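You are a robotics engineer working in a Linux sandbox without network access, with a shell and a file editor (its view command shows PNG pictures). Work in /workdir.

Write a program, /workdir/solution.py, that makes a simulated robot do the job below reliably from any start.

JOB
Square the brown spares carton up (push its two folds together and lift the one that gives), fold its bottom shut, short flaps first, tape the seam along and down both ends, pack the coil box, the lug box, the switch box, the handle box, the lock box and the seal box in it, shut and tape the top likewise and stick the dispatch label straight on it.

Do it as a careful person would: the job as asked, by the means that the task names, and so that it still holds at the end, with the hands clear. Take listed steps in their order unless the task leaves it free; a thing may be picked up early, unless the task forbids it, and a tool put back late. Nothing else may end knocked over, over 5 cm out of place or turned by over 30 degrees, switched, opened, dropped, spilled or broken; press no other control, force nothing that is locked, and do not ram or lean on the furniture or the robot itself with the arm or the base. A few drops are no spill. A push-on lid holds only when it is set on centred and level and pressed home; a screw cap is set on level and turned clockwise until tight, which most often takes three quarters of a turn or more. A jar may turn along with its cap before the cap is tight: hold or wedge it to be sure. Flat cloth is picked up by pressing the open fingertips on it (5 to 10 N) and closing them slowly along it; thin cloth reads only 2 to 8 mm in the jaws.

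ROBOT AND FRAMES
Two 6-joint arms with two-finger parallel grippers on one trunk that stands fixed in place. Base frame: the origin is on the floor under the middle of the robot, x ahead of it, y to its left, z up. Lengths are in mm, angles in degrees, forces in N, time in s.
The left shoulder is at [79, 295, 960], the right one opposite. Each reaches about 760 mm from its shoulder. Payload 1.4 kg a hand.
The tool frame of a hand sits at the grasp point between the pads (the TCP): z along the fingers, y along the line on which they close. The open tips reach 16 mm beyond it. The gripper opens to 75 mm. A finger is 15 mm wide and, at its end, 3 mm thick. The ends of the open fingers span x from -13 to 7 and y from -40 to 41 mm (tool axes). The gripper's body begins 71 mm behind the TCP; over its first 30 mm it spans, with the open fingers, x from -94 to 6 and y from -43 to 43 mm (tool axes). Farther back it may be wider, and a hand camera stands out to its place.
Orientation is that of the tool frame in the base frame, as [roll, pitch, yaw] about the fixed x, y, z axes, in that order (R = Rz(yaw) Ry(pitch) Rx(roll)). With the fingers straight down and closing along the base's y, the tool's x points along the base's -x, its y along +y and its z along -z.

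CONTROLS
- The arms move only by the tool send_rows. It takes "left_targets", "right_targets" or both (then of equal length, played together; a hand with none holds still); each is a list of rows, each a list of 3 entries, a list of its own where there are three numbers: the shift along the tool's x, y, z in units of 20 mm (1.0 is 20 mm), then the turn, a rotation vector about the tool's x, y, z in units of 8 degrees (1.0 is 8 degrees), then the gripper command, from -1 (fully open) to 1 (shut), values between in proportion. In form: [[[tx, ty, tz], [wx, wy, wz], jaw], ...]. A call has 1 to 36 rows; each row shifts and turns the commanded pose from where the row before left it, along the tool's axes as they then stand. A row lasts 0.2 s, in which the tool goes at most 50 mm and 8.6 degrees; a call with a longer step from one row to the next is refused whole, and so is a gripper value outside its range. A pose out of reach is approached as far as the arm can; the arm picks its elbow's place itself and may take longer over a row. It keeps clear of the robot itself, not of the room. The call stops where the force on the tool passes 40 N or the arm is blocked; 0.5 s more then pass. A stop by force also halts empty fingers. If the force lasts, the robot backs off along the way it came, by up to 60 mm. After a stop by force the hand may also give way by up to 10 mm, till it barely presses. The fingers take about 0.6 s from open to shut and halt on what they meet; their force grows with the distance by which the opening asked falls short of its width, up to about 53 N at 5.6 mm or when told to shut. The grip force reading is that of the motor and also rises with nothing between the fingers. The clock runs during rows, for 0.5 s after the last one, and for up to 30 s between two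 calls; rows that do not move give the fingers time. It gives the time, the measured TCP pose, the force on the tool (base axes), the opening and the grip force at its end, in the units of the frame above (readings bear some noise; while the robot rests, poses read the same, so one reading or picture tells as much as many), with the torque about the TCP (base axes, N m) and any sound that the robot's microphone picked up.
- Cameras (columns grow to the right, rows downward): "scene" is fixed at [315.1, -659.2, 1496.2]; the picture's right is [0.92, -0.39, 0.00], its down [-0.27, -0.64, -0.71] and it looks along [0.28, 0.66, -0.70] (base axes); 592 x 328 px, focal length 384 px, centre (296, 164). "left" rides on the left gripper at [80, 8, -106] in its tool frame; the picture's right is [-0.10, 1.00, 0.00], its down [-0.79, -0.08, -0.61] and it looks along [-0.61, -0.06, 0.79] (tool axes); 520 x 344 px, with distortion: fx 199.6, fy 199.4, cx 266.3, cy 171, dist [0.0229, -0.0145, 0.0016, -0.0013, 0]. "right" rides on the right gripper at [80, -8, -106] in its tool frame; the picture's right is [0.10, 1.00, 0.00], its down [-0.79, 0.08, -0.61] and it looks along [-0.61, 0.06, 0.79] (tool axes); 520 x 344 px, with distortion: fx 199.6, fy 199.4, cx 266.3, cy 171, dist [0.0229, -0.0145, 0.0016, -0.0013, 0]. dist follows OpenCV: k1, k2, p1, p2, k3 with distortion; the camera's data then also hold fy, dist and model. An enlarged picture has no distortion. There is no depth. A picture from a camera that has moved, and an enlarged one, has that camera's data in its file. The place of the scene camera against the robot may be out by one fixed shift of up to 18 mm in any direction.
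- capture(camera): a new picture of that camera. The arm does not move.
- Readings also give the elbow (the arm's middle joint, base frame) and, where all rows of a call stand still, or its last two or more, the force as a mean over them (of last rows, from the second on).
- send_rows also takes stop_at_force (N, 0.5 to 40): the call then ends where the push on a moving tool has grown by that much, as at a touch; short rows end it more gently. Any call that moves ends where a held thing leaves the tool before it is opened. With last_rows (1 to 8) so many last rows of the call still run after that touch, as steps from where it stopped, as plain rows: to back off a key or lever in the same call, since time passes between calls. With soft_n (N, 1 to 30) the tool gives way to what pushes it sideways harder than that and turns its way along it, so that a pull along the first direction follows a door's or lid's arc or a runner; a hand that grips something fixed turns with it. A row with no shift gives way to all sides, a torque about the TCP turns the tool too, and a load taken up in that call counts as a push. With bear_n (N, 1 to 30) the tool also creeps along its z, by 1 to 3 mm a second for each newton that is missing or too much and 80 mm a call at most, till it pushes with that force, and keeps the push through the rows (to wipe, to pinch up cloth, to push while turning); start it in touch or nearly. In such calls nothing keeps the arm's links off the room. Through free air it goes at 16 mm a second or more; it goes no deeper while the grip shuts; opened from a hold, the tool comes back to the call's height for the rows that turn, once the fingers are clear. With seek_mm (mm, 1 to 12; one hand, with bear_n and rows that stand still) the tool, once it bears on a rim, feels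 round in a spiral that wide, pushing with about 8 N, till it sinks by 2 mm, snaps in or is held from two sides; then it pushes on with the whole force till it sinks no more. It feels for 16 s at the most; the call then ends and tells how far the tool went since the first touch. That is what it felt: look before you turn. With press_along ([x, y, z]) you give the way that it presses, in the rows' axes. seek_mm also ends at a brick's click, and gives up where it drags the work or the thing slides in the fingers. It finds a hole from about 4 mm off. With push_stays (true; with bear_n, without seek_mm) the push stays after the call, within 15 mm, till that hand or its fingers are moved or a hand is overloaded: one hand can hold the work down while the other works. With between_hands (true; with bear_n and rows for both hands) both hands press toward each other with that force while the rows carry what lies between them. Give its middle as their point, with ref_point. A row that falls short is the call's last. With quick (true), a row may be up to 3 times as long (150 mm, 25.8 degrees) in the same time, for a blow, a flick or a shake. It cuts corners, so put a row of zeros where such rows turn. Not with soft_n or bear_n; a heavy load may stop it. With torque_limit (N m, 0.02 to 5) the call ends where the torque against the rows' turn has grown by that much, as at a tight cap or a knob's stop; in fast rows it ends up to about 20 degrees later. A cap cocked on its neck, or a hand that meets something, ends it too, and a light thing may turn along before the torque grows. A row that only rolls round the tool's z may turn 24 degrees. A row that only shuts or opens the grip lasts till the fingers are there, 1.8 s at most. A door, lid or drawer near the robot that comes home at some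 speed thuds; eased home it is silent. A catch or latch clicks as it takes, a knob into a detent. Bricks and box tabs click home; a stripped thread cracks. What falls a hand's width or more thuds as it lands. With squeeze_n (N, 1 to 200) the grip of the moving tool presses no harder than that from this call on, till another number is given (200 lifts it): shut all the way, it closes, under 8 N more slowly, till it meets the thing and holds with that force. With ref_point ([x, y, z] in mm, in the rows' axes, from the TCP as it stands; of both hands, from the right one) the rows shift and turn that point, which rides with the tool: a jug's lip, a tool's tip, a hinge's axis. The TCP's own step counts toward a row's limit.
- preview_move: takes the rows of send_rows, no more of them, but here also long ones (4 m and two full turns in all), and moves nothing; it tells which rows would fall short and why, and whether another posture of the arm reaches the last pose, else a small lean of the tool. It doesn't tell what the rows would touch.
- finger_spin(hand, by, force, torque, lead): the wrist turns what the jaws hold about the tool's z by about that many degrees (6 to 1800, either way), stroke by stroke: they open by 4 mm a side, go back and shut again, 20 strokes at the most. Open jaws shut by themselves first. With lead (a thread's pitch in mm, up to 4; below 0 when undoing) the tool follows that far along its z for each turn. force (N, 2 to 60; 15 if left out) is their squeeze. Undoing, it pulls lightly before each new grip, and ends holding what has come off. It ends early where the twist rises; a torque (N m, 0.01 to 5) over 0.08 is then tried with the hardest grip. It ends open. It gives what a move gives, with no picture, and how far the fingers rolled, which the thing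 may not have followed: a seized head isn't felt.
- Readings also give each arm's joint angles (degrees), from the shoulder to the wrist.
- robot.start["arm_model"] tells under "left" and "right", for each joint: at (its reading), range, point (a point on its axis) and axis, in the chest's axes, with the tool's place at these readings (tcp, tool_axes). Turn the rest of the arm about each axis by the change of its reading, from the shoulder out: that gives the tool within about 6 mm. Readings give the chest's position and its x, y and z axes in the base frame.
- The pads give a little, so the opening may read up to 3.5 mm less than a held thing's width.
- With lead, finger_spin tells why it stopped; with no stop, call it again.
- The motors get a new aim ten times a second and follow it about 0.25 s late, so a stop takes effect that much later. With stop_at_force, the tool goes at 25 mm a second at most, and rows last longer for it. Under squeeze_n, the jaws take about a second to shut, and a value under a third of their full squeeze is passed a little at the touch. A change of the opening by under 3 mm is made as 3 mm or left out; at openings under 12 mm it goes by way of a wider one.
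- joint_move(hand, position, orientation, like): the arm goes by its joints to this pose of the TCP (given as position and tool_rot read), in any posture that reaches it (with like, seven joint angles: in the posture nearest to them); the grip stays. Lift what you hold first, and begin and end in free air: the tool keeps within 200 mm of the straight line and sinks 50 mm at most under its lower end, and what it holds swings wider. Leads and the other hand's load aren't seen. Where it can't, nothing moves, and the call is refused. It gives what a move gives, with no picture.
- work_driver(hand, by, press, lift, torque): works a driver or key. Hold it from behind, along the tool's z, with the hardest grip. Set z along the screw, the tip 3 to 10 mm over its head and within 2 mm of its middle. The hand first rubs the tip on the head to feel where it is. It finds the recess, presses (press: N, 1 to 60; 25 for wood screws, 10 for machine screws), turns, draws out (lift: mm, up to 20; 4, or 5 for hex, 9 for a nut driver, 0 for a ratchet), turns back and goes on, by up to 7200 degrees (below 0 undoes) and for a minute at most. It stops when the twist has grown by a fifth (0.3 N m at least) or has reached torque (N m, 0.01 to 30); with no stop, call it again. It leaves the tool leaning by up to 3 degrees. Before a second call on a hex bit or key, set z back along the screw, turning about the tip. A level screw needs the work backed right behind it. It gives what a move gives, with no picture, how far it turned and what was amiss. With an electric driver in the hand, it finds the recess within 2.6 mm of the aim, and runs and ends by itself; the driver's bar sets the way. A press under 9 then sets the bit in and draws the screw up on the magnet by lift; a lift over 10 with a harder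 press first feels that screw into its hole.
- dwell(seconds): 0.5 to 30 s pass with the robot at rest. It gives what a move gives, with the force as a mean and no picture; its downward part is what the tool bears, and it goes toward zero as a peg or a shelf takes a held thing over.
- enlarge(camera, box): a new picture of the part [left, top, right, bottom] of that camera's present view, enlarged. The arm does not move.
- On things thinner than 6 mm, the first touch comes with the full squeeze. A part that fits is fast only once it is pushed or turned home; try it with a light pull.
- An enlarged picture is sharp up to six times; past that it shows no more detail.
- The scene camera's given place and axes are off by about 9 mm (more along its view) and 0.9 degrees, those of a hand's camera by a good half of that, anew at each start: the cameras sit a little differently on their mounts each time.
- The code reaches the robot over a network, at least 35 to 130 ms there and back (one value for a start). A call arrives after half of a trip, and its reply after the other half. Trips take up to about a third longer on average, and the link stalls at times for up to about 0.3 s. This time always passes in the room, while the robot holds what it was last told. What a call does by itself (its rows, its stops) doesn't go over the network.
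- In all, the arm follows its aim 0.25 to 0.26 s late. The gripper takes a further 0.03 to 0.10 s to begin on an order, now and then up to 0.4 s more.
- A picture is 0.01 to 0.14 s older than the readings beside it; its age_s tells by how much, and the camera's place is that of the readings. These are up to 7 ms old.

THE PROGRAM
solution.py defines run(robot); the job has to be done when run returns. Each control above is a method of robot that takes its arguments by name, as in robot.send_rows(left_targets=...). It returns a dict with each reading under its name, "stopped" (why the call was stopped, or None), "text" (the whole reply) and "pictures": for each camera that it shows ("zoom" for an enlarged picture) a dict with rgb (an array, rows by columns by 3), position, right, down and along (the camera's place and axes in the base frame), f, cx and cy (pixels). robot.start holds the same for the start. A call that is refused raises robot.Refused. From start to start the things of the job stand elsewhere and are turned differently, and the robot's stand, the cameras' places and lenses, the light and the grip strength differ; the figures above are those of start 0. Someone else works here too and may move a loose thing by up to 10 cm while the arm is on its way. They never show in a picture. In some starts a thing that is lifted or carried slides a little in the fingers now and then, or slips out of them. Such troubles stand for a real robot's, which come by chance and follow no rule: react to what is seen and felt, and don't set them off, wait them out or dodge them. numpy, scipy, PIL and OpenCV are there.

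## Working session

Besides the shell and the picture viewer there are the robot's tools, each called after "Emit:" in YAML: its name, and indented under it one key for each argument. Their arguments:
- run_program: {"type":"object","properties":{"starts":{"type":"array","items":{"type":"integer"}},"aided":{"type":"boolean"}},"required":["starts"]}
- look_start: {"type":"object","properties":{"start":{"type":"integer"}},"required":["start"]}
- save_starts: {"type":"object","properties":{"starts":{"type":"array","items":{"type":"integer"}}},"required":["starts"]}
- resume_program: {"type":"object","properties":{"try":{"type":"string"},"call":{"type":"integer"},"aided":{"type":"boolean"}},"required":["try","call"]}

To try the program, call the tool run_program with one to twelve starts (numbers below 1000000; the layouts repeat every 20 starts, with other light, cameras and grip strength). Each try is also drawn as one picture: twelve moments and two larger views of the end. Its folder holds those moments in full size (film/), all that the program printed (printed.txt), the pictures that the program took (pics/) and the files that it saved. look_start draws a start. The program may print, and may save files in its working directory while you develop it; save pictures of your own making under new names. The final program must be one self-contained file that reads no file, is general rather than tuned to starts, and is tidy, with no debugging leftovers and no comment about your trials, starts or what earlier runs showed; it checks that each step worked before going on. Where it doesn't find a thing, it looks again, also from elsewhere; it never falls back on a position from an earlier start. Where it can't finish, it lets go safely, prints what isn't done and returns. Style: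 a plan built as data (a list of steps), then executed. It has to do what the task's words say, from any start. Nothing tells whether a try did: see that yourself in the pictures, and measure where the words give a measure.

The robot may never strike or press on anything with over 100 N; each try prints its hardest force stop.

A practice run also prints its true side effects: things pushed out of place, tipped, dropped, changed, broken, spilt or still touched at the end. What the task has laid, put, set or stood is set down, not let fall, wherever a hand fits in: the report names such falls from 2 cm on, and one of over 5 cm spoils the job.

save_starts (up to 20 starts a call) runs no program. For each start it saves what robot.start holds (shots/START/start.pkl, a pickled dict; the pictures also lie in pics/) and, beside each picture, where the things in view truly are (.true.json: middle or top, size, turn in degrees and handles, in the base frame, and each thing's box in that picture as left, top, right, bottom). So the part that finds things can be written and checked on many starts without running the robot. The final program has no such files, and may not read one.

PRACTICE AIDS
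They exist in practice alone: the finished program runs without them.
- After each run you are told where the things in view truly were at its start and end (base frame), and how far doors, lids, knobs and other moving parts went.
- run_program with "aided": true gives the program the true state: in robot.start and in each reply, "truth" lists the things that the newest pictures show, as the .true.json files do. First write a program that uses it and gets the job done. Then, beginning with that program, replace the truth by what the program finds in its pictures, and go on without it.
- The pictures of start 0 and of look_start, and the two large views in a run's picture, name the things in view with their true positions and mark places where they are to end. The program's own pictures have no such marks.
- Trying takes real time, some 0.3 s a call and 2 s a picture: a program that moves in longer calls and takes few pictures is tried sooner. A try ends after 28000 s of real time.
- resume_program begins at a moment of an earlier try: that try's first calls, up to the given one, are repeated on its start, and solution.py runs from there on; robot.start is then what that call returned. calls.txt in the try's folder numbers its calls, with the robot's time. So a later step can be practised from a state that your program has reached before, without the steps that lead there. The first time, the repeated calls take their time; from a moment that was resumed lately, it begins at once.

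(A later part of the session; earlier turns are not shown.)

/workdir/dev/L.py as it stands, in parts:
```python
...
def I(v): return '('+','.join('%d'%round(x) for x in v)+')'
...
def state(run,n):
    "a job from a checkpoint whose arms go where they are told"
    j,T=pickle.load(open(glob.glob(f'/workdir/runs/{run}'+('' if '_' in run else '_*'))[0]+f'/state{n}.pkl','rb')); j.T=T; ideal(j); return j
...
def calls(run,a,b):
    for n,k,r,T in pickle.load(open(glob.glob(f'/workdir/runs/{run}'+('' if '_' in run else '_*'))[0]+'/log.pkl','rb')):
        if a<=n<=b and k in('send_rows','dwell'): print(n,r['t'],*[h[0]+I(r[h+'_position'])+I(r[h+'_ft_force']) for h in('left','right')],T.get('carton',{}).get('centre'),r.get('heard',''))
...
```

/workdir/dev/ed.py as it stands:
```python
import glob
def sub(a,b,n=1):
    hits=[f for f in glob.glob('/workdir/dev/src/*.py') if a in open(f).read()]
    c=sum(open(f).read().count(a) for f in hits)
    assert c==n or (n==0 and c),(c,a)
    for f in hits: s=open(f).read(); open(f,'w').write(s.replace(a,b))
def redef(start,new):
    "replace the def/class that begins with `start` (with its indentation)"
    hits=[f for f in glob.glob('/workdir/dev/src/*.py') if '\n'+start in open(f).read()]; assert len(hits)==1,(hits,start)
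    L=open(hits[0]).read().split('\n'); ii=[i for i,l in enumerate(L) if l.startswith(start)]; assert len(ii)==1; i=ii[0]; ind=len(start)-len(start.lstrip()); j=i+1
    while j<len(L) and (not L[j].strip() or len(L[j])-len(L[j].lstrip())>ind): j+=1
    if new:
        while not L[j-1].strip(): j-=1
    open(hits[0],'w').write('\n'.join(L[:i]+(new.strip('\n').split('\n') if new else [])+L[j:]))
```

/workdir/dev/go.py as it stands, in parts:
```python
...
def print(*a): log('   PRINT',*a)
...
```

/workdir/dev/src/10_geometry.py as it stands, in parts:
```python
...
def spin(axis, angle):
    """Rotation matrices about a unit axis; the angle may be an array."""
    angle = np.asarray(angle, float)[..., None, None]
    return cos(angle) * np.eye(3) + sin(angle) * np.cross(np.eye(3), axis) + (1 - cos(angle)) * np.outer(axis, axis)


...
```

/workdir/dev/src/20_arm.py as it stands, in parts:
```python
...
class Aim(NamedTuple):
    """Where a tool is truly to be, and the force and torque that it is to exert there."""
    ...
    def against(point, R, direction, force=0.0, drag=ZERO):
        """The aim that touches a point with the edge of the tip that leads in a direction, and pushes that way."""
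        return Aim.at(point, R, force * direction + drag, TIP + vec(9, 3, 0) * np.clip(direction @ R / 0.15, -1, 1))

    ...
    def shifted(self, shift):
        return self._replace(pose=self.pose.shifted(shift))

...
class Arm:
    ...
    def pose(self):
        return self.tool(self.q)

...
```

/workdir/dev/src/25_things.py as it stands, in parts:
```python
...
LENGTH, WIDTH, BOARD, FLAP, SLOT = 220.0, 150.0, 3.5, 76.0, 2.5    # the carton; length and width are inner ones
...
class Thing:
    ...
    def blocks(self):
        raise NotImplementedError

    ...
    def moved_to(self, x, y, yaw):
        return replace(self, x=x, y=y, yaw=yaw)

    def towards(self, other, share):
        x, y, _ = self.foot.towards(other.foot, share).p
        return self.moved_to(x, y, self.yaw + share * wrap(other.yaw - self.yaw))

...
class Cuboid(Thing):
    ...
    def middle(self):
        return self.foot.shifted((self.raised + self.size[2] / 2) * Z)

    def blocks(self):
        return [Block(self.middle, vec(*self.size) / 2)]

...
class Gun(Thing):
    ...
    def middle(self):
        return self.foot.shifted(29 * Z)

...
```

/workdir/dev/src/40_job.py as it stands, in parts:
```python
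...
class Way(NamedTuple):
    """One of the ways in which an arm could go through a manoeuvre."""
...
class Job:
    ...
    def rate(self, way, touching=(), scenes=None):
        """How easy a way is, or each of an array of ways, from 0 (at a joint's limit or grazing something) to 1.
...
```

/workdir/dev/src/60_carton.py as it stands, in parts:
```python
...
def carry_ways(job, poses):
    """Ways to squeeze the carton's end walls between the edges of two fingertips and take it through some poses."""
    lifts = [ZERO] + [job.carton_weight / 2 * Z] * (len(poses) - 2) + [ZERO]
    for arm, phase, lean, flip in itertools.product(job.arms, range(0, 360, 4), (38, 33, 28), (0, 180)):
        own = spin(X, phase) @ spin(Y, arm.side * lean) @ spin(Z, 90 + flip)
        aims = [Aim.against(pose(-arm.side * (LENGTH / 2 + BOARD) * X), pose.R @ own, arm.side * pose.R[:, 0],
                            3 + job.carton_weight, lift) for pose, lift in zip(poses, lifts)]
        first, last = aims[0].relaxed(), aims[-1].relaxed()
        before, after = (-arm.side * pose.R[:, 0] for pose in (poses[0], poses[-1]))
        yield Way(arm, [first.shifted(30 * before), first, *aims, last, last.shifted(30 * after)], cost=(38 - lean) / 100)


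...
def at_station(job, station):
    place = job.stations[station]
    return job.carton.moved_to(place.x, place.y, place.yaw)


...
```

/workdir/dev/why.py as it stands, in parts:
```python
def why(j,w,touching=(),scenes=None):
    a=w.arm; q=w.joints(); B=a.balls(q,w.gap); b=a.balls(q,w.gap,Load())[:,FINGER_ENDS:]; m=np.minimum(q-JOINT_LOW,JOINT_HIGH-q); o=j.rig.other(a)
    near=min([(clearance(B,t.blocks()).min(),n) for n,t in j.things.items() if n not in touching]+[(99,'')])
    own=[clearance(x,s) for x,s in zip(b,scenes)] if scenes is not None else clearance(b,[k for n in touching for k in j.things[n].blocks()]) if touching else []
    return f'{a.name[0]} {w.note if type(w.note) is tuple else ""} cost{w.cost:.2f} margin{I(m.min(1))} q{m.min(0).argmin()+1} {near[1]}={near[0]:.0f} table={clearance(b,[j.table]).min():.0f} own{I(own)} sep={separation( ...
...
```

```bash
cd /workdir/dev; cat > x_.py <<'E'
from L import *
import L
for run,n in (('070_start1',193),('070_start10',204)):
    j=state(run,n); c=j.carton; goal=at_station(j,'taping'); print(run,I((c.x,c.y,c.yaw)),I((goal.x,goal.y,goal.yaw)))
    for yaw in (-34,-26):
      goal=goal.moved_to(goal.x,goal.y,yaw)
      poses=[c.middle]+[c.middle.towards(goal.middle,s).shifted(18*Z) for s in np.linspace(0,1,6)]+[goal.middle]
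      scenes=[c.blocks(p) for p in poses[:1]+poses+poses[-1:]]
      for arm in j.arms[1:]:
       for lean in (16,20,22,24,26,28):
        best=[]
        for phase,flip in itertools.product(range(160,300,4),(0,180)):
            own = spin(X, phase) @ spin(Y, arm.side * lean) @ spin(Z, 90 + flip)
            aims = [Aim.against(pose(-arm.side * (LENGTH / 2 + BOARD) * X), pose.R @ own, arm.side * pose.R[:, 0]) for pose in poses]
            before, after = (-arm.side * pose.R[:, 0] for pose in (poses[0], poses[-1]))
            w=Way(arm,[aims[0].shifted(25*before),*aims,aims[-1].shifted(25*after)],note=(phase,flip))
            best.append((j.rate(w,['carton'],scenes),len(best),w))
        print(yaw,lean,'%.2f'%max(best)[0],why(j,max(best)[2],['carton'],scenes))
E
python3 x_.py; sed -n 1,110p src/25_things.py
```

```text
070_start1 (411,-146,-93) (408,-170,-34)
-34 16 0.67 r (204, 0) cost0.00 margin(53,52,54,52,45,35,25,13,17,10) q4 =99 table=171 own(33,10,10,10,10,10,10,10,10,33) sep=405
-34 20 0.66 r (212, 0) cost0.00 margin(44,43,46,56,53,41,28,13,17,10) q4 =99 table=160 own(30,12,12,12,12,12,12,12,12,30) sep=416
-34 22 0.55 r (216, 0) cost0.00 margin(40,39,41,52,52,44,29,12,16,9) q4 =99 table=149 own(30,9,9,9,9,9,9,9,9,30) sep=422
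-34 24 0.41 r (224, 0) cost0.00 margin(32,31,33,44,45,41,33,14,17,10) q4 =99 table=128 own(30,6,6,6,6,6,6,6,6,30) sep=431
-34 26 0.54 r (236, 0) cost0.00 margin(21,19,21,33,36,31,28,14,17,9) q4 =99 table=97 own(30,8,8,8,8,8,8,8,8,30) sep=444
-34 28 -0.05 r (240, 0) cost0.00 margin(18,17,18,31,32,26,24,8,12,2) q4 =99 table=86 own(33,9,9,9,9,9,9,9,9,33) sep=449
-26 16 0.40 r (212, 0) cost0.00 margin(43,43,45,56,53,41,27,11,15,7) q4 =99 table=163 own(24,8,8,8,8,8,8,8,8,24) sep=407
-26 20 -0.06 r (224, 0) cost0.00 margin(31,30,32,44,48,43,32,10,14,5) q4 =99 table=131 own(23,-1,-1,-1,-1,-1,-1,-1,-1,23) sep=423
-26 22 0.01 r (236, 0) cost0.00 margin(19,18,20,33,39,32,29,9,12,3) q4 =99 table=99 own(24,1,1,1,1,1,1,1,1,24) sep=438
-26 24 -0.80 r (236, 0) cost0.00 margin(20,19,21,34,37,31,29,3,6,-5) q4 =99 table=98 own(27,5,5,5,5,5,5,5,5,27) sep=441
-26 26 -2.02 r (220, 0) cost0.00 margin(37,35,38,50,45,36,16,-11,-5,-17) q4 =99 table=133 own(35,12,12,12,12,12,12,12,12,22) sep=430
-26 28 -2.27 r (224, 0) cost0.00 margin(34,32,34,46,40,37,14,-17,-11,-20) q4 =99 table=121 own(38,13,13,13,13,13,13,13,13,20) sep=435
070_start10 (402,-152,-88) (428,-140,-34)
-34 16 0.70 r (208, 0) cost0.00 margin(51,49,52,55,48,39,28,14,18,10) q4 =99 table=170 own(30,10,10,10,10,10,10,10,10,30) sep=400
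-34 20 0.59 r (216, 0) cost0.00 margin(43,41,44,55,53,45,32,16,19,11) q4 =99 table=150 own(30,9,9,9,9,9,9,9,9,30) sep=411
-34 22 0.55 r (220, 0) cost0.00 margin(39,37,40,51,49,46,33,15,19,11) q4 =99 table=139 own(31,8,8,8,8,8,8,8,8,31) sep=417
-34 24 0.60 r (224, 0) cost0.00 margin(36,34,36,48,45,41,34,14,18,9) q4 =99 table=128 own(34,9,9,9,9,9,9,9,9,34) sep=422
-34 26 0.73 r (248, 0) cost0.00 margin(14,12,13,26,28,22,19,18,18,17) q3 =99 table=67 own(33,11,11,11,11,11,11,11,11,33) sep=443
-34 28 0.44 r (244, 0) cost0.00 margin(19,16,18,30,29,24,21,15,18,7) q4 =99 table=76 own(36,12,12,12,12,12,12,12,12,36) sep=443
-26 16 0.26 r (216, 0) cost0.00 margin(42,40,43,54,56,45,30,12,16,6) q4 =99 table=153 own(23,4,4,4,4,4,4,4,4,23) sep=403
-26 20 0.10 r (240, 0) cost0.00 margin(18,16,18,31,37,31,27,20,23,14) q4 =99 table=90 own(23,2,2,2,2,2,2,2,2,23) sep=429
-26 22 0.30 r (248, 0) cost0.00 margin(12,10,12,25,31,23,19,14,17,6) q4 =99 table=69 own(27,5,5,5,5,5,5,5,5,27) sep=439
-26 24 -0.78 r (244, 0) cost0.00 margin(16,14,16,29,31,25,22,6,9,-5) q4 =99 table=78 own(29,7,7,7,7,7,7,7,7,29) sep=439
-26 26 -1.69 r (228, 0) cost0.00 margin(33,30,33,45,39,36,22,-11,-5,-14) q4 =99 table=113 own(37,12,12,12,12,12,12,12,12,20) sep=430
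-26 28 -2.08 r (224, 0) cost0.00 margin(38,35,37,44,40,36,14,-18,-16,-17) q4 =99 table=118 own(41,16,16,16,16,16,16,4,8,12) sep=429
# ------------------------------------------------------------------------------------------------------ things

LENGTH, WIDTH, BOARD, FLAP, SLOT = 220.0, 150.0, 3.5, 76.0, 2.5    # the carton; length and width are inner ones
LONG_HINGE, SHORT_HINGE = 50.5, 47.0                              # from the carton's middle to the flaps' creases
WALLS = ('front', 'right', 'back', 'left')
BOXES = {'coil': ('yellow', (52, 70, 38)), 'lug': ('green', (46, 66, 34)), 'switch': ('blue', (40, 58, 30)),
         'handle': ('red', (36, 74, 28)), 'lock': ('orange', (42, 50, 26)), 'seal': ('purple', (34, 48, 24))}
LABEL_SIZE = vec(76, 114, 1)
FEEDER_SIZE = vec(120, 118, 75)
ROLL_RADIUS, ROLLER_RADIUS, TAPE_WIDTH = 53.0, 12.0, 48.0
ROLLER = vec(104, -60, 0)    # in the tape gun's frame, whose origin is the middle of the roll


@dataclass(frozen=True)
class Thing:
    """Something that stands on the table."""
    x: float = 0.0
    y: float = 0.0
    yaw: float = 0.0

    @property
    def foot(self):
        return Pose(vec(self.x, self.y, TABLE), spin(Z, self.yaw))

    def blocks(self):
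        raise NotImplementedError

    def solids(self):
        """Convex sets of points that together give its silhouette."""
        return [block.corners() for block in self.blocks()]

    def room(self, blocks):
        """How far it is from some blocks."""
        shares = np.stack(grid(*[np.linspace(-1, 1, 7)] * 3), axis=-1)
        points = np.concatenate([own.pose(own.half * shares) for own in self.blocks()])
        return min(block.distance(points).min() for block in blocks)

    def moved_to(self, x, y, yaw):
        return replace(self, x=x, y=y, yaw=yaw)

    def towards(self, other, share):
        x, y, _ = self.foot.towards(other.foot, share).p
        return self.moved_to(x, y, self.yaw + share * wrap(other.yaw - self.yaw))

    def is_near(self, other, length, angle):
        return bool((self.foot.distance(other.foot) < (length, angle)).all())


@dataclass(frozen=True)
class Cuboid(Thing):
    size: tuple = ()
    raised: float = 0.0

    @property
    def middle(self):
        return self.foot.shifted((self.raised + self.size[2] / 2) * Z)

    def blocks(self):
        return [Block(self.middle, vec(*self.size) / 2)]

    def overlap(self, other):
        """The share of its ground plan that lies in another's."""
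        shares = np.linspace(-0.45, 0.45, 10)
        points = other.foot.local(self.foot(np.stack(grid(shares, shares, [0]), axis=-1) * self.size))
        return (abs(points) <= vec(*other.size) / 2).all(axis=1).mean()


@dataclass(frozen=True)
class Card(Thing):
    """The instruction card, by the middle of its lower edge."""

    def blocks(self):
        return [Block.between((0, -210, 0), (6, 210, 328), self.foot @ Pose(R=spin(Y, 36)))]


@dataclass(frozen=True)
class Gun(Thing):
    """The tape gun lying on its side: x from the handle towards the roller."""

    @property
    def middle(self):
        return self.foot.shifted(29 * Z)

    @staticmethod
    def parts(frame):
        """The handle, the head and the roll."""
        spans = [((-191, -41, -14), (-63, -13, 14)), ((50, -72, -29), (116, -25, 29)),
                 ((-53, -34, -29), (53, 34, 29)), ((-34, -53, -29), (34, 53, 29))]
        return [Block.between(low, high, frame) for low, high in spans]

    @staticmethod
    def outline(frame):
        turn, z = grid(np.arange(0, 360, 15), (-TAPE_WIDTH / 2, TAPE_WIDTH / 2))
        return [frame(np.column_stack([ROLL_RADIUS * cos(turn), ROLL_RADIUS * sin(turn), z])), Gun.parts(frame)[0].corners()]

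    def blocks(self):
        return self.parts(self.middle)

    def solids(self):
        return self.outline(self.middle)


@dataclass(frozen=True)
class Carton(Thing):
    """The carton, by its middle. Its x runs along the long walls and its z towards the end that is worked on.

    That end faces up, or the robot while the carton lies on its front wall. Its flaps' angles go by their
    walls' names, from 0 (in line with the wall) to 90 (shut); `lower` is the angle of the other end's flaps.
    """
    corner: float = 2.0    # the angle between front and left wall
```

```bash
cd /workdir/dev; cat > y_.py <<'E'
from ed import *
sub("(38, 33, 28), (0, 180)","(38, 33, 28, 20), (0, 180)")
sub("yield Way(arm, [first.shifted(30 * before), first, *aims, last, last.shifted(30 * after)]","yield Way(arm, [first.shifted(25 * before), first, *aims, last, last.shifted(25 * after)]")
E
python3 y_.py; ./lg 070_start10 | tail -32 | cut -c1-220; python3 -c "
from L import *
calls('070_start10',204,222)"
```

```text
# /workdir/runs/070_start10_*
204 384.4 l(305,207,1088)(0,0,0) r(230,-300,1104)(0,-1,1) [341.0, -154.0, 866.0] 
205 387.8 l(399,-3,899)(0,-1,1) r(230,-300,1104)(0,0,0) [341.0, -154.0, 866.0] 
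206 390.4 l(399,-3,899)(0,0,1) r(404,-313,886)(0,0,1) [341.0, -154.0, 866.0] 
207 391.2 l(399,-6,891)(1,-1,-1) r(402,-312,885)(0,0,0) [341.0, -154.0, 866.0] 
208 393.1 l(397,-39,890)(0,4,0) r(397,-277,884)(0,-3,0) [341.0, -152.0, 866.0] 
209 394.3 l(397,-38,903)(-1,4,0) r(395,-276,900)(0,-4,-1) [341.0, -151.0, 890.0] 
210 395.6 l(382,-41,914)(1,3,-1) r(425,-274,902)(0,-3,-1) [351.0, -162.0, 902.0] 
211 397.1 l(364,-48,914)(-2,3,1) r(454,-269,901)(0,-2,0) [361.0, -174.0, 906.0] 
212 398.4 l(349,-59,915)(-1,3,0) r(483,-258,896)(1,-2,0) [374.0, -184.0, 907.0] 
213 399.8 l(334,-74,915)(-3,2,1) r(508,-241,894)(2,-1,0) [386.0, -192.0, 907.0] 
214 401.1 l(325,-92,913)(-3,2,-1) r(531,-222,892)(1,-1,-1) [401.0, -199.0, 907.0] 
215 403.9 l(299,-74,886)(1,-2,1) r(557,-240,876)(-3,1,0) [392.0, -231.0, 866.0] 
216 407.1 l(302,207,1087)(0,-1,-1) r(557,-239,877)(-1,1,-1) [392.0, -231.0, 866.0] 
217 411.3 l(302,207,1087)(0,0,-1) r(231,-299,1105)(1,1,1) [392.0, -231.0, 866.0] cut: '/workdir/runs/070_start10_*/log.txt': No such file or directory
```

```bash
cd /workdir/dev; cat src/70_taping.py src/80_label.py; cat lg sm
```

```text
# ------------------------------------------------------------------------------------------------- the tape gun

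GUN_WEIGHT, GUN_CENTRE, HANDLE = 4.0, vec(-18, -15, 0), vec(-85, -27, -3)
GUN_BALLS = ([(x, -27, 0, 17) for x in (-180, -150, -120)] + [(30 * cos(a), 30 * sin(a), 0, 33) for a in range(0, 360, 60)]
             + [(x, y, z, r) for x, y, r in ((72, -45, 22), (104, -60, 14)) for z in (-15, 15)])
TAPING_GRIP = Pose(HANDLE, fingers(0, 15, 180))
TURNING_GRIPS = [(Pose(HANDLE + tilt / 5 * Z, spin(X, -tilt) @ fingers(0, lean)), tilt / 25 + lean / 200)    # with costs
                 for lean in (0, 10, 20, 30, 40) for tilt in (0, 8, 16, 24)]


@dataclass(frozen=True)
class HeldGun:
    """The gun in a tool, by how far it has shifted and turned in the jaws."""
    tool: Pose
    x: float = 0.0
    z: float = 0.0
    roll: float = 0.0
    pitch: float = 0.0

    @property
    def in_tool(self):
        slip = Pose(HANDLE + (self.x, 0, self.z), spin(Y, self.pitch) @ spin(X, self.roll)) @ Pose(-HANDLE)
        return TAPING_GRIP.inverse() @ slip

    def solids(self):
        return Gun.outline(self.tool @ self.in_tool)


def gun_load(in_tool):
    return Load(tuple(placed(in_tool, GUN_BALLS)), GUN_WEIGHT, in_tool(GUN_CENTRE))


def locate_gun(job):
    views = []
    for q in SURVEY[:2]:
        job.swing(job.right, q)
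        views.append(job.cameras.take(job.right))
    job.things['gun'] = find_gun(views + [job.cameras.take()])
    return job.things['gun']


def handle_way(job, grip, *places):
    """The way to the gun's handle in one place and on to further ones."""
    aims = [Aim(place.middle @ grip) for place in places]
    return Way(job.right, [aims[0].shifted(70 * Z), *aims, aims[-1].shifted(70 * Z)], 62, note=grip)


def grasp_gun(job, way):
    """Take hold of the handle after a last look at it."""
    planned = job.things['gun']
    job.begin(way)
    evidence = Evidence([job.cameras.take(job.right)], 'tape blue', 'table')
    gun = evidence.fit([planned], x=4, y=4, yaw=2)
    if evidence.support(gun) < 0.8 or not gun.is_near(planned, 15, 8):
        raise Trouble('the tape gun has been moved')
    grasp = Aim(gun.middle @ way.note)
    job.rig.move({job.right: [grasp.shifted(35 * Z), grasp]}, 15)
    job.rig.settle(job.right)
    if not 18 < job.rig.grip(job.right, 0) < 32:
        raise Trouble('the jaws missed the handle')


def shift_gun(job, goal):
    """Lead the gun over the table to another place."""
    ways = [handle_way(job, grip, job.things['gun'], goal)._replace(cost=cost) for grip, cost in TURNING_GRIPS]
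    way = needed(job.choose(ways, ['gun'], []), 'turn the tape gun')
    grasp_gun(job, way)
    job.right.load = gun_load(way.note.inverse())
    job.rig.move({job.right: [aim.shifted(10 * Z) for aim in (job.right.aim, way.aims[-2])]}, 12)
    release_gun(job, way, goal)


def release_gun(job, way, place):
    job.rig.settle(job.right)
    job.rig.move({job.right: [way.aims[-2]]}, 6)
    weight, job.right.load = job.right.load, Load()
    lever = job.right.aim.pose.R @ weight.centre
    job.right.aim = Aim(job.right.aim.pose, weight.weight * Z, np.cross(lever, weight.weight * Z) / 1000)
    job.rig.move({job.right: [way.aims[-2]]}, 6)
    job.rig.grip(job.right, way.gap)
    job.follow([way], -1, speed=20)
    job.things['gun'] = place


def handy_place(job):
    """A place near its own where the gun can be taken and left with the grip for taping."""
    home = job.gun_place
    places = [(home.moved_to(home.x + x, home.y + y, home.yaw + turn), norm(vec(x, y)) / 200 + turn / 150)
              for x, y, turn in itertools.product(range(0, -200, -25), range(0, 200, 25), range(0, 71, 10))]
    ways = [handle_way(job, TAPING_GRIP, place)._replace(cost=cost, note=place) for place, cost in places
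            if place.x > job.edge + 80]
    return needed(job.choose(ways, ['gun'], []), 'take the tape gun').note


def fetch_gun(job):
    for _ in range(3):
        if job.rate(handle_way(job, TAPING_GRIP, locate_gun(job)), ['gun']) > 0.2:
            break
        shift_gun(job, handy_place(job))
    grasp_gun(job, handle_way(job, TAPING_GRIP, job.things['gun']))
    del job.things['gun']
    job.held_gun = HeldGun(job.right.pose)
    job.right.load = gun_load(job.held_gun.in_tool)
    job.rig.move({job.right: [job.right.aim.shifted(90 * Z)]}, 12)
    job.rest(job.right)


def see_held_gun(job):
    """See how the gun sits in the jaws."""
    if not has_gun(job):
        raise Trouble('the tape gun has slipped out of the jaws')
    guess = replace(job.held_gun, tool=job.right.pose)
    evidence = Evidence(job.look_at_load(job.right, guess), 'tape blue', 'table carton pale dark')
    job.held_gun = evidence.fit([guess], x=3, z=3, roll=2, pitch=2)
    job.right.load = gun_load(job.held_gun.in_tool)


def has_gun(job):
    return job.right.load.weight > 0 and job.rig.opening(job.right) > 15


def lay_gun_down(job):
    place = handy_place(job)
    see_held_gun(job)
    way = handle_way(job, job.held_gun.in_tool.inverse(), place)
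    job.begin(way)
    job.rig.move({job.right: [way.aims[1].shifted(12 * Z)]}, 12)
    release_gun(job, way, place)


def gun_down(job):
    return not job.right.load.weight and locate_gun(job).is_near(handy_place(job), 40, 20)


def return_gun(job):
    if not job.things['gun'].is_near(job.gun_place, 15, 8):
        shift_gun(job, job.gun_place)


def gun_returned(job):
    return locate_gun(job).is_near(job.gun_place, 20, 12)


# ------------------------------------------------------------------------------------------------------ taping

ROLLING_FORCE = 7
ROLLING = LONG_HINGE + BOARD / 2 + ROLLER_RADIUS    # the height of the roller's axis on the seam
BESIDE = LENGTH / 2 + BOARD + ROLLER_RADIUS         # and how far out it is on an end wall


class Stretch(NamedTuple):
    """A part of the tape's course: where the roller's axis goes in the carton's frame and how the gun leans there."""
    start: np.ndarray
    end: np.ndarray
    normal: np.ndarray
    leans: tuple


STRETCHES = {'right half': Stretch(vec(106, 0, ROLLING), vec(0, 0, ROLLING), Z, (-10, -25, 5)),
             'left half': Stretch(vec(10, 0, ROLLING), vec(-106, 0, ROLLING), Z, (10, 0, 20)),
             'right end': Stretch(vec(BESIDE, 0, -2), vec(BESIDE, 0, 43), X, (-22, -32, -15)),
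             'left end': Stretch(vec(-BESIDE, 0, 43), vec(-BESIDE, 0, -2), -X, (58, 50, 42, 36))}


def rolling_ways(job, stretch):
    middle, gun = job.carton.middle, job.held_gun.in_tool
    normal = middle.R @ stretch.normal
    for rank, lean in enumerate(stretch.leans):
        R = middle.R @ spin(Y, -lean) @ np.column_stack([-Z, X, -Y]) @ gun.R.T
        first, last = (Aim.at(middle(point), R, -ROLLING_FORCE * normal, gun(ROLLER)) for point in stretch[:2])
        aims = [first.relaxed().shifted(25 * normal), first.relaxed(), first, last, last.relaxed(),
                last.relaxed().shifted(25 * normal)]
        yield Way(job.right, aims, cost=rank / 20, note=lean)


def shutting_ways(job):
    """Ways to press both long flaps down with the open left hand."""
    for lean in (38, 46, 54):
        R = fingers(job.carton.yaw, lean)
        aims = [Aim.against(job.carton.lid((-64, 0, height)), R, -Z, force)
                for height, force in ((75, 0), (40, 0), (20, 10), (0, 20), (0, 24), (0, 18))]
        if job.carton.front == 90:
            aims[2:5] = aims[5].relaxed(), aims[5], aims[5]
        yield Way(job.left, aims, OPEN, lean / 100)


def steadying_ways(job):
    """Ways to hold the carton down by its back flap."""
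    for along, toe, lean in itertools.product((0, 30, 60), (0, 25, 50, 75), (35, 50, 62)):
        press = Aim.against(job.carton.lid((along, 52, 0)), fingers(job.carton.yaw - toe, lean), -Z, 18)
        yield Way(job.left, [press.relaxed().shifted(40 * Z), press.relaxed()] + [press] * 4, cost=lean / 200 + along / 300, note=(along, toe, lean))


def tape(job, name):
    """Roll a stretch of tape on while the left hand holds the carton down."""
    if not has_gun(job):
        fetch_gun(job)
    stretch, rig = STRETCHES[name], job.rig
    holds = steadying_ways(job) if name.startswith('left') else shutting_ways(job)
    hold, way = needed(job.choose_pair([*holds, *rolling_ways(job, stretch)], ['carton']), f'tape the {name}')
    job.begin(*((hold,) if job.carton.front < 90 else (way, hold)))
    job.follow([hold], 1, speed=10)
    job.update_carton(front=90, back=90, left=90, right=90)
    job.begin(way)
    see_held_gun(job)
    _, touch, first, last, *leaving = next(rolling_ways(job, stretch._replace(leans=[way.note]))).aims
    pressed = hold.aims[-1]
    braced = Aim.at(pressed.pose(TIP), pressed.pose.R, pressed.force - 0.6 * first.force * (1, 1, 0))
    rig.move({job.left: [pressed, braced], job.right: [touch, first]}, 8)
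    normal, count = unit(first.force), int(norm(stretch.end - stretch.start) / 18) + 2
    stroke = [first.towards(last, share) for share in (*np.linspace(0, 1, count), 1)]
    rig.track({job.right: stroke}, 8, job.held_gun.in_tool(ROLLER), np.eye(3) - np.outer(normal, normal))
    rig.move({job.left: [pressed], job.right: leaving}, 10)
    rig.move({job.left: [pressed.relaxed(), hold.aims[0]]}, 12)


def tape_shows(job, stretch):
    """Whether a stretch has a stronger colour than the card beside it, seen from rest or else from closer by."""
    middle = job.carton.middle
    along = np.linspace(stretch.start, stretch.end, 13)[1:-1, None] - ROLLER_RADIUS * stretch.normal
    points, normal = middle(along + vec(-11, 11, -42, 42)[:, None] * Y), middle.R @ stretch.normal
    seen = np.zeros(len(points), bool)
    for look in range(3):
        peering = look and job.peer_at(points.mean(axis=(0, 1)), normal, 3 * job.attempt + look)
        for view in [job.cameras.take(peering)] if peering else job.look(job.carton, 0):
            red, green, blue = np.moveaxis(view.sample(cv2.blur(view.rgb, (3, 3)), points) + 1, -1, 0)
            tint = np.log(red ** 2 / green / blue)
            clear = view.sample(view.free, points).min(axis=1) * (unit(view.pose.p - points[0, 0]) @ normal > 0.08)
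            seen |= (tint[:, :2].min(axis=1) - tint[:, 2:].mean(axis=1)) * clear > 0.12
            log('   tint',look,I(100*(tint[:, :2].min(axis=1) - tint[:, 2:].mean(axis=1)) * clear))
        if seen.mean() > 0.8:
            break
    job.rest()
    return seen.mean() > 0.8


def taped(job, name):
    if name == 'right half':
        carton = see_carton(job, [replace(job.carton, front=55, back=55)], corner=2)
        if carton.front < 90:
            return False
    else:
        see_carton(job)
    return tape_shows(job, STRETCHES[name])


# --------------------------------------------------------------------------------------------------- the label

LABEL_LANE = 33    # from the seam to the middle of the label
PINCHED = 16       # so much of the label's length is between the fingers


@dataclass(frozen=True)
class HeldLabel:
    """The label in a tool: how far it is off the fingers' middle, how far it stands out, its turn and its droop."""
    tool: Pose
    turn: float
    aside: float = 0.0
    free: float = LABEL_SIZE[1] - PINCHED
    droop: float = 18.0

    @property
    def root(self):
        """In the tool frame, where the label's middle line leaves the fingers."""
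        return Pose(TIP + self.aside * X, spin(Y, self.turn))

    def solids(self):
        root = self.tool @ self.root
        slopes = self.droop * (1 - np.linspace(7 / 8, 1 / 8, 4)[:, None] ** 3)
        line = np.cumsum([ZERO, *self.free / 4 * (cos(slopes) * Z - np.sign(root.R[2, 1]) * sin(slopes) * Y)], axis=0)
        edges = root(line[:, None] + LABEL_SIZE[0] / 2 * np.array([X, -X]))
        return [np.concatenate(pair) for pair in zip(edges, edges[1:])]


def label_evidence(views):
    return Evidence(views, 'pale green', 'table carton tape dark', printed='dark')


def peeling_ways(job, label):
    """Ways to pinch the end that the feeder holds out and peel the label off upward."""
    along = label.foot.R[:, 1]
    for turn, lean in itertools.product(range(-60, 61, 15), (72, 66, 60)):
        R = fingers(label.yaw + 90, lean, -90) @ spin(Y, -turn)
        pinch = Aim.at(label.middle((PINCHED - LABEL_SIZE[1] / 2) * Y), R)
        aims = [pinch.shifted(-45 * along), pinch, pinch.shifted(50 * Z + 8 * along), pinch.shifted(120 * Z - 30 * along)]
        yield Way(job.left, aims, 30, abs(turn) / 150 + (72 - lean) / 60, turn)


def take_label(job):
    job.rest()
    job.things['feeder'], job.things['label'] = find_feeder(job.look(job.things['feeder'], 110), job.edge)
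    way = needed(job.choose(peeling_ways(job, job.things['label']), ['feeder', 'label']), 'take the label')
    job.begin(way)
    job.follow([way], 1, 2)
    job.rig.grip(job.left, 0)
    job.follow([way], 2, speed=6)
    job.held_label = HeldLabel(job.left.pose, way.note)
    corners = job.left.pose.local(np.concatenate(job.held_label.solids()))
    job.left.load = Load(tuple((*corner, 20) for corner in corners))


def laying_ways(job):
    """Ways to lower the label's far end onto its place and let the rest follow."""
    held, lid = job.held_label, job.carton.lid
    for lean in (66, 60, 54):
        R = fingers(job.carton.yaw, lean, -90) @ held.root.R.T
        roots = [lid((LABEL_SIZE[1] / 2 - held.free * cos(slope), LABEL_LANE, held.free * sin(slope)))
                 for slope in np.linspace(105 - lean, 7, 4)]
        aims = [Aim.at(root, R, part=held.root.p) for root in roots]
        yield Way(job.left, [aims[0].shifted(35 * Z), *aims, aims[-1].shifted(-40 * lid.R[:, 0])], cost=(66 - lean) / 60)


def has_label(job):
    """Bring the label over its place and see how it sits in the jaws."""
    job.begin(needed(job.choose(laying_ways(job), ['carton'], []), 'bring the label to the carton'))
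    guess = replace(job.held_label, tool=job.left.pose)
    evidence = label_evidence(job.look_at_load(job.left, guess))
    job.held_label = evidence.fit([guess], turn=4, aside=4, free=4, droop=4)
    return evidence.support(job.held_label) > 0.8


def pressing_ways(job, point, force):
    """Ways for the right fingertip to press on a point of the lid."""
    for toe, lean in itertools.product((60, 90, 120), (25, 40, 55, 65)):
        press = Aim.against(job.carton.lid(point), fingers(job.carton.yaw + toe, lean), -Z, force)
        yield Way(job.right, [press.relaxed().shifted(45 * Z), press.relaxed(), press], cost=lean / 200)


def lay_label(job):
    """Lay the label on the lid and let go of it while the other hand holds its far end down."""
    way = needed(job.choose(laying_ways(job), ['carton'], []), 'lay the label on the carton')
    job.rig.track({job.left: way.aims[:1] + way.aims[:-1]}, 8, job.held_label.root.p)
    job.left.load = Load()
    hold = needed(job.choose(pressing_ways(job, (42, LABEL_LANE, 0), 12), ['carton']), 'hold the label down')
    job.begin(hold)
    job.follow([hold], 1, speed=8)
    job.rig.grip(job.left, 14)
    job.rig.move({job.left: [way.aims[-1], way.aims[-1].shifted(60 * Z)]}, 6)
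    job.rig.move({job.right: hold.aims[1::-1]}, 10)


def labelled(job):
    """Whether the label lies on the lid, along its edges."""
    carton = see_carton(job)
    x, y, z = carton.lid(LABEL_LANE * Y)
    place = Cuboid(x, y, carton.yaw - 90, tuple(LABEL_SIZE), z - TABLE)
    evidence = label_evidence(job.look(place, 30))
    label = evidence.fit([place], x=8, y=8, yaw=4)
    log('   label',I(carton.lid.local(label.middle.p)),label.yaw-place.yaw,evidence.support(label))
    return evidence.support(label) > 0.8 and label.is_near(place, 25, 8)


def rubbing_way(job, gap):
    """The way to draw the left fingertips over the label from its far end."""
    R = fingers(job.carton.yaw, 43)
    stroke = [Aim.against(job.carton.lid((along, LABEL_LANE, 0)), R, -Z, 8) for along in np.linspace(53, -60, 6)]
    first, last = stroke[0].relaxed(), stroke[-1].relaxed()
    return Way(job.left, [first.shifted(35 * Z), first, *stroke, last, last.shifted(35 * Z)], gap)


def rub_label(job):
    """Rub the label down from its middle outward while the other hand holds the carton."""
    strokes = [rubbing_way(job, gap) for gap in (0, 28, 58)]
    holds = [way._replace(aims=way.aims + way.aims[-1:] * 7) for way in pressing_ways(job, (60, -58, 0), 15)]
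    _, hold = needed(job.choose_pair([strokes[-1], *holds], ['carton']), 'rub the label down')
    job.begin(hold)
    job.follow([hold], 1, 3, speed=10)
    for way in strokes:
        job.begin(way)
        job.follow([way], 1, 2, speed=8)
        job.rig.track({job.left: way.aims[2:-2]}, 8, free=np.eye(3) - np.outer(Z, Z))
        job.follow([way], -2, speed=10)
    job.rig.move({job.right: hold.aims[1::-1]}, 10)


#!/bin/bash
n=$(ls /workdir/runs | tail -1 | cut -c1-3); for d in /workdir/runs/${1:-$n}_*; do echo "# $d"; cut -c1-${W:-200} $d/log.txt | grep -v '^ *\^' | tail -${N:-60}; done
#!/bin/bash
# only the unusual lines of a run's logs
n=$(ls /workdir/runs | tail -1 | cut -c1-3); for r in ${@:-$n}; do for d in /workdir/runs/${r}*; do echo "# $(basename $d)"; awk '/^==/{h=$0; if($0~/AGAIN/){print h; h=""}; next} /EXC|NOT OK|NO WAY|FAILED|FINISHED|Error|MOVED|off|File|!!/{ if($0~/!!/ && $0~/^[^{]*\{.heard.: .(snap|rip|, )*.\}$/) next; if(h!="")print h; h=""; if($0~/NOT OK/)print s; print} /seen/{s=$0}' $d/log.txt | cut -c1-${W:-190} | tail -${N:-25}; done; done
```

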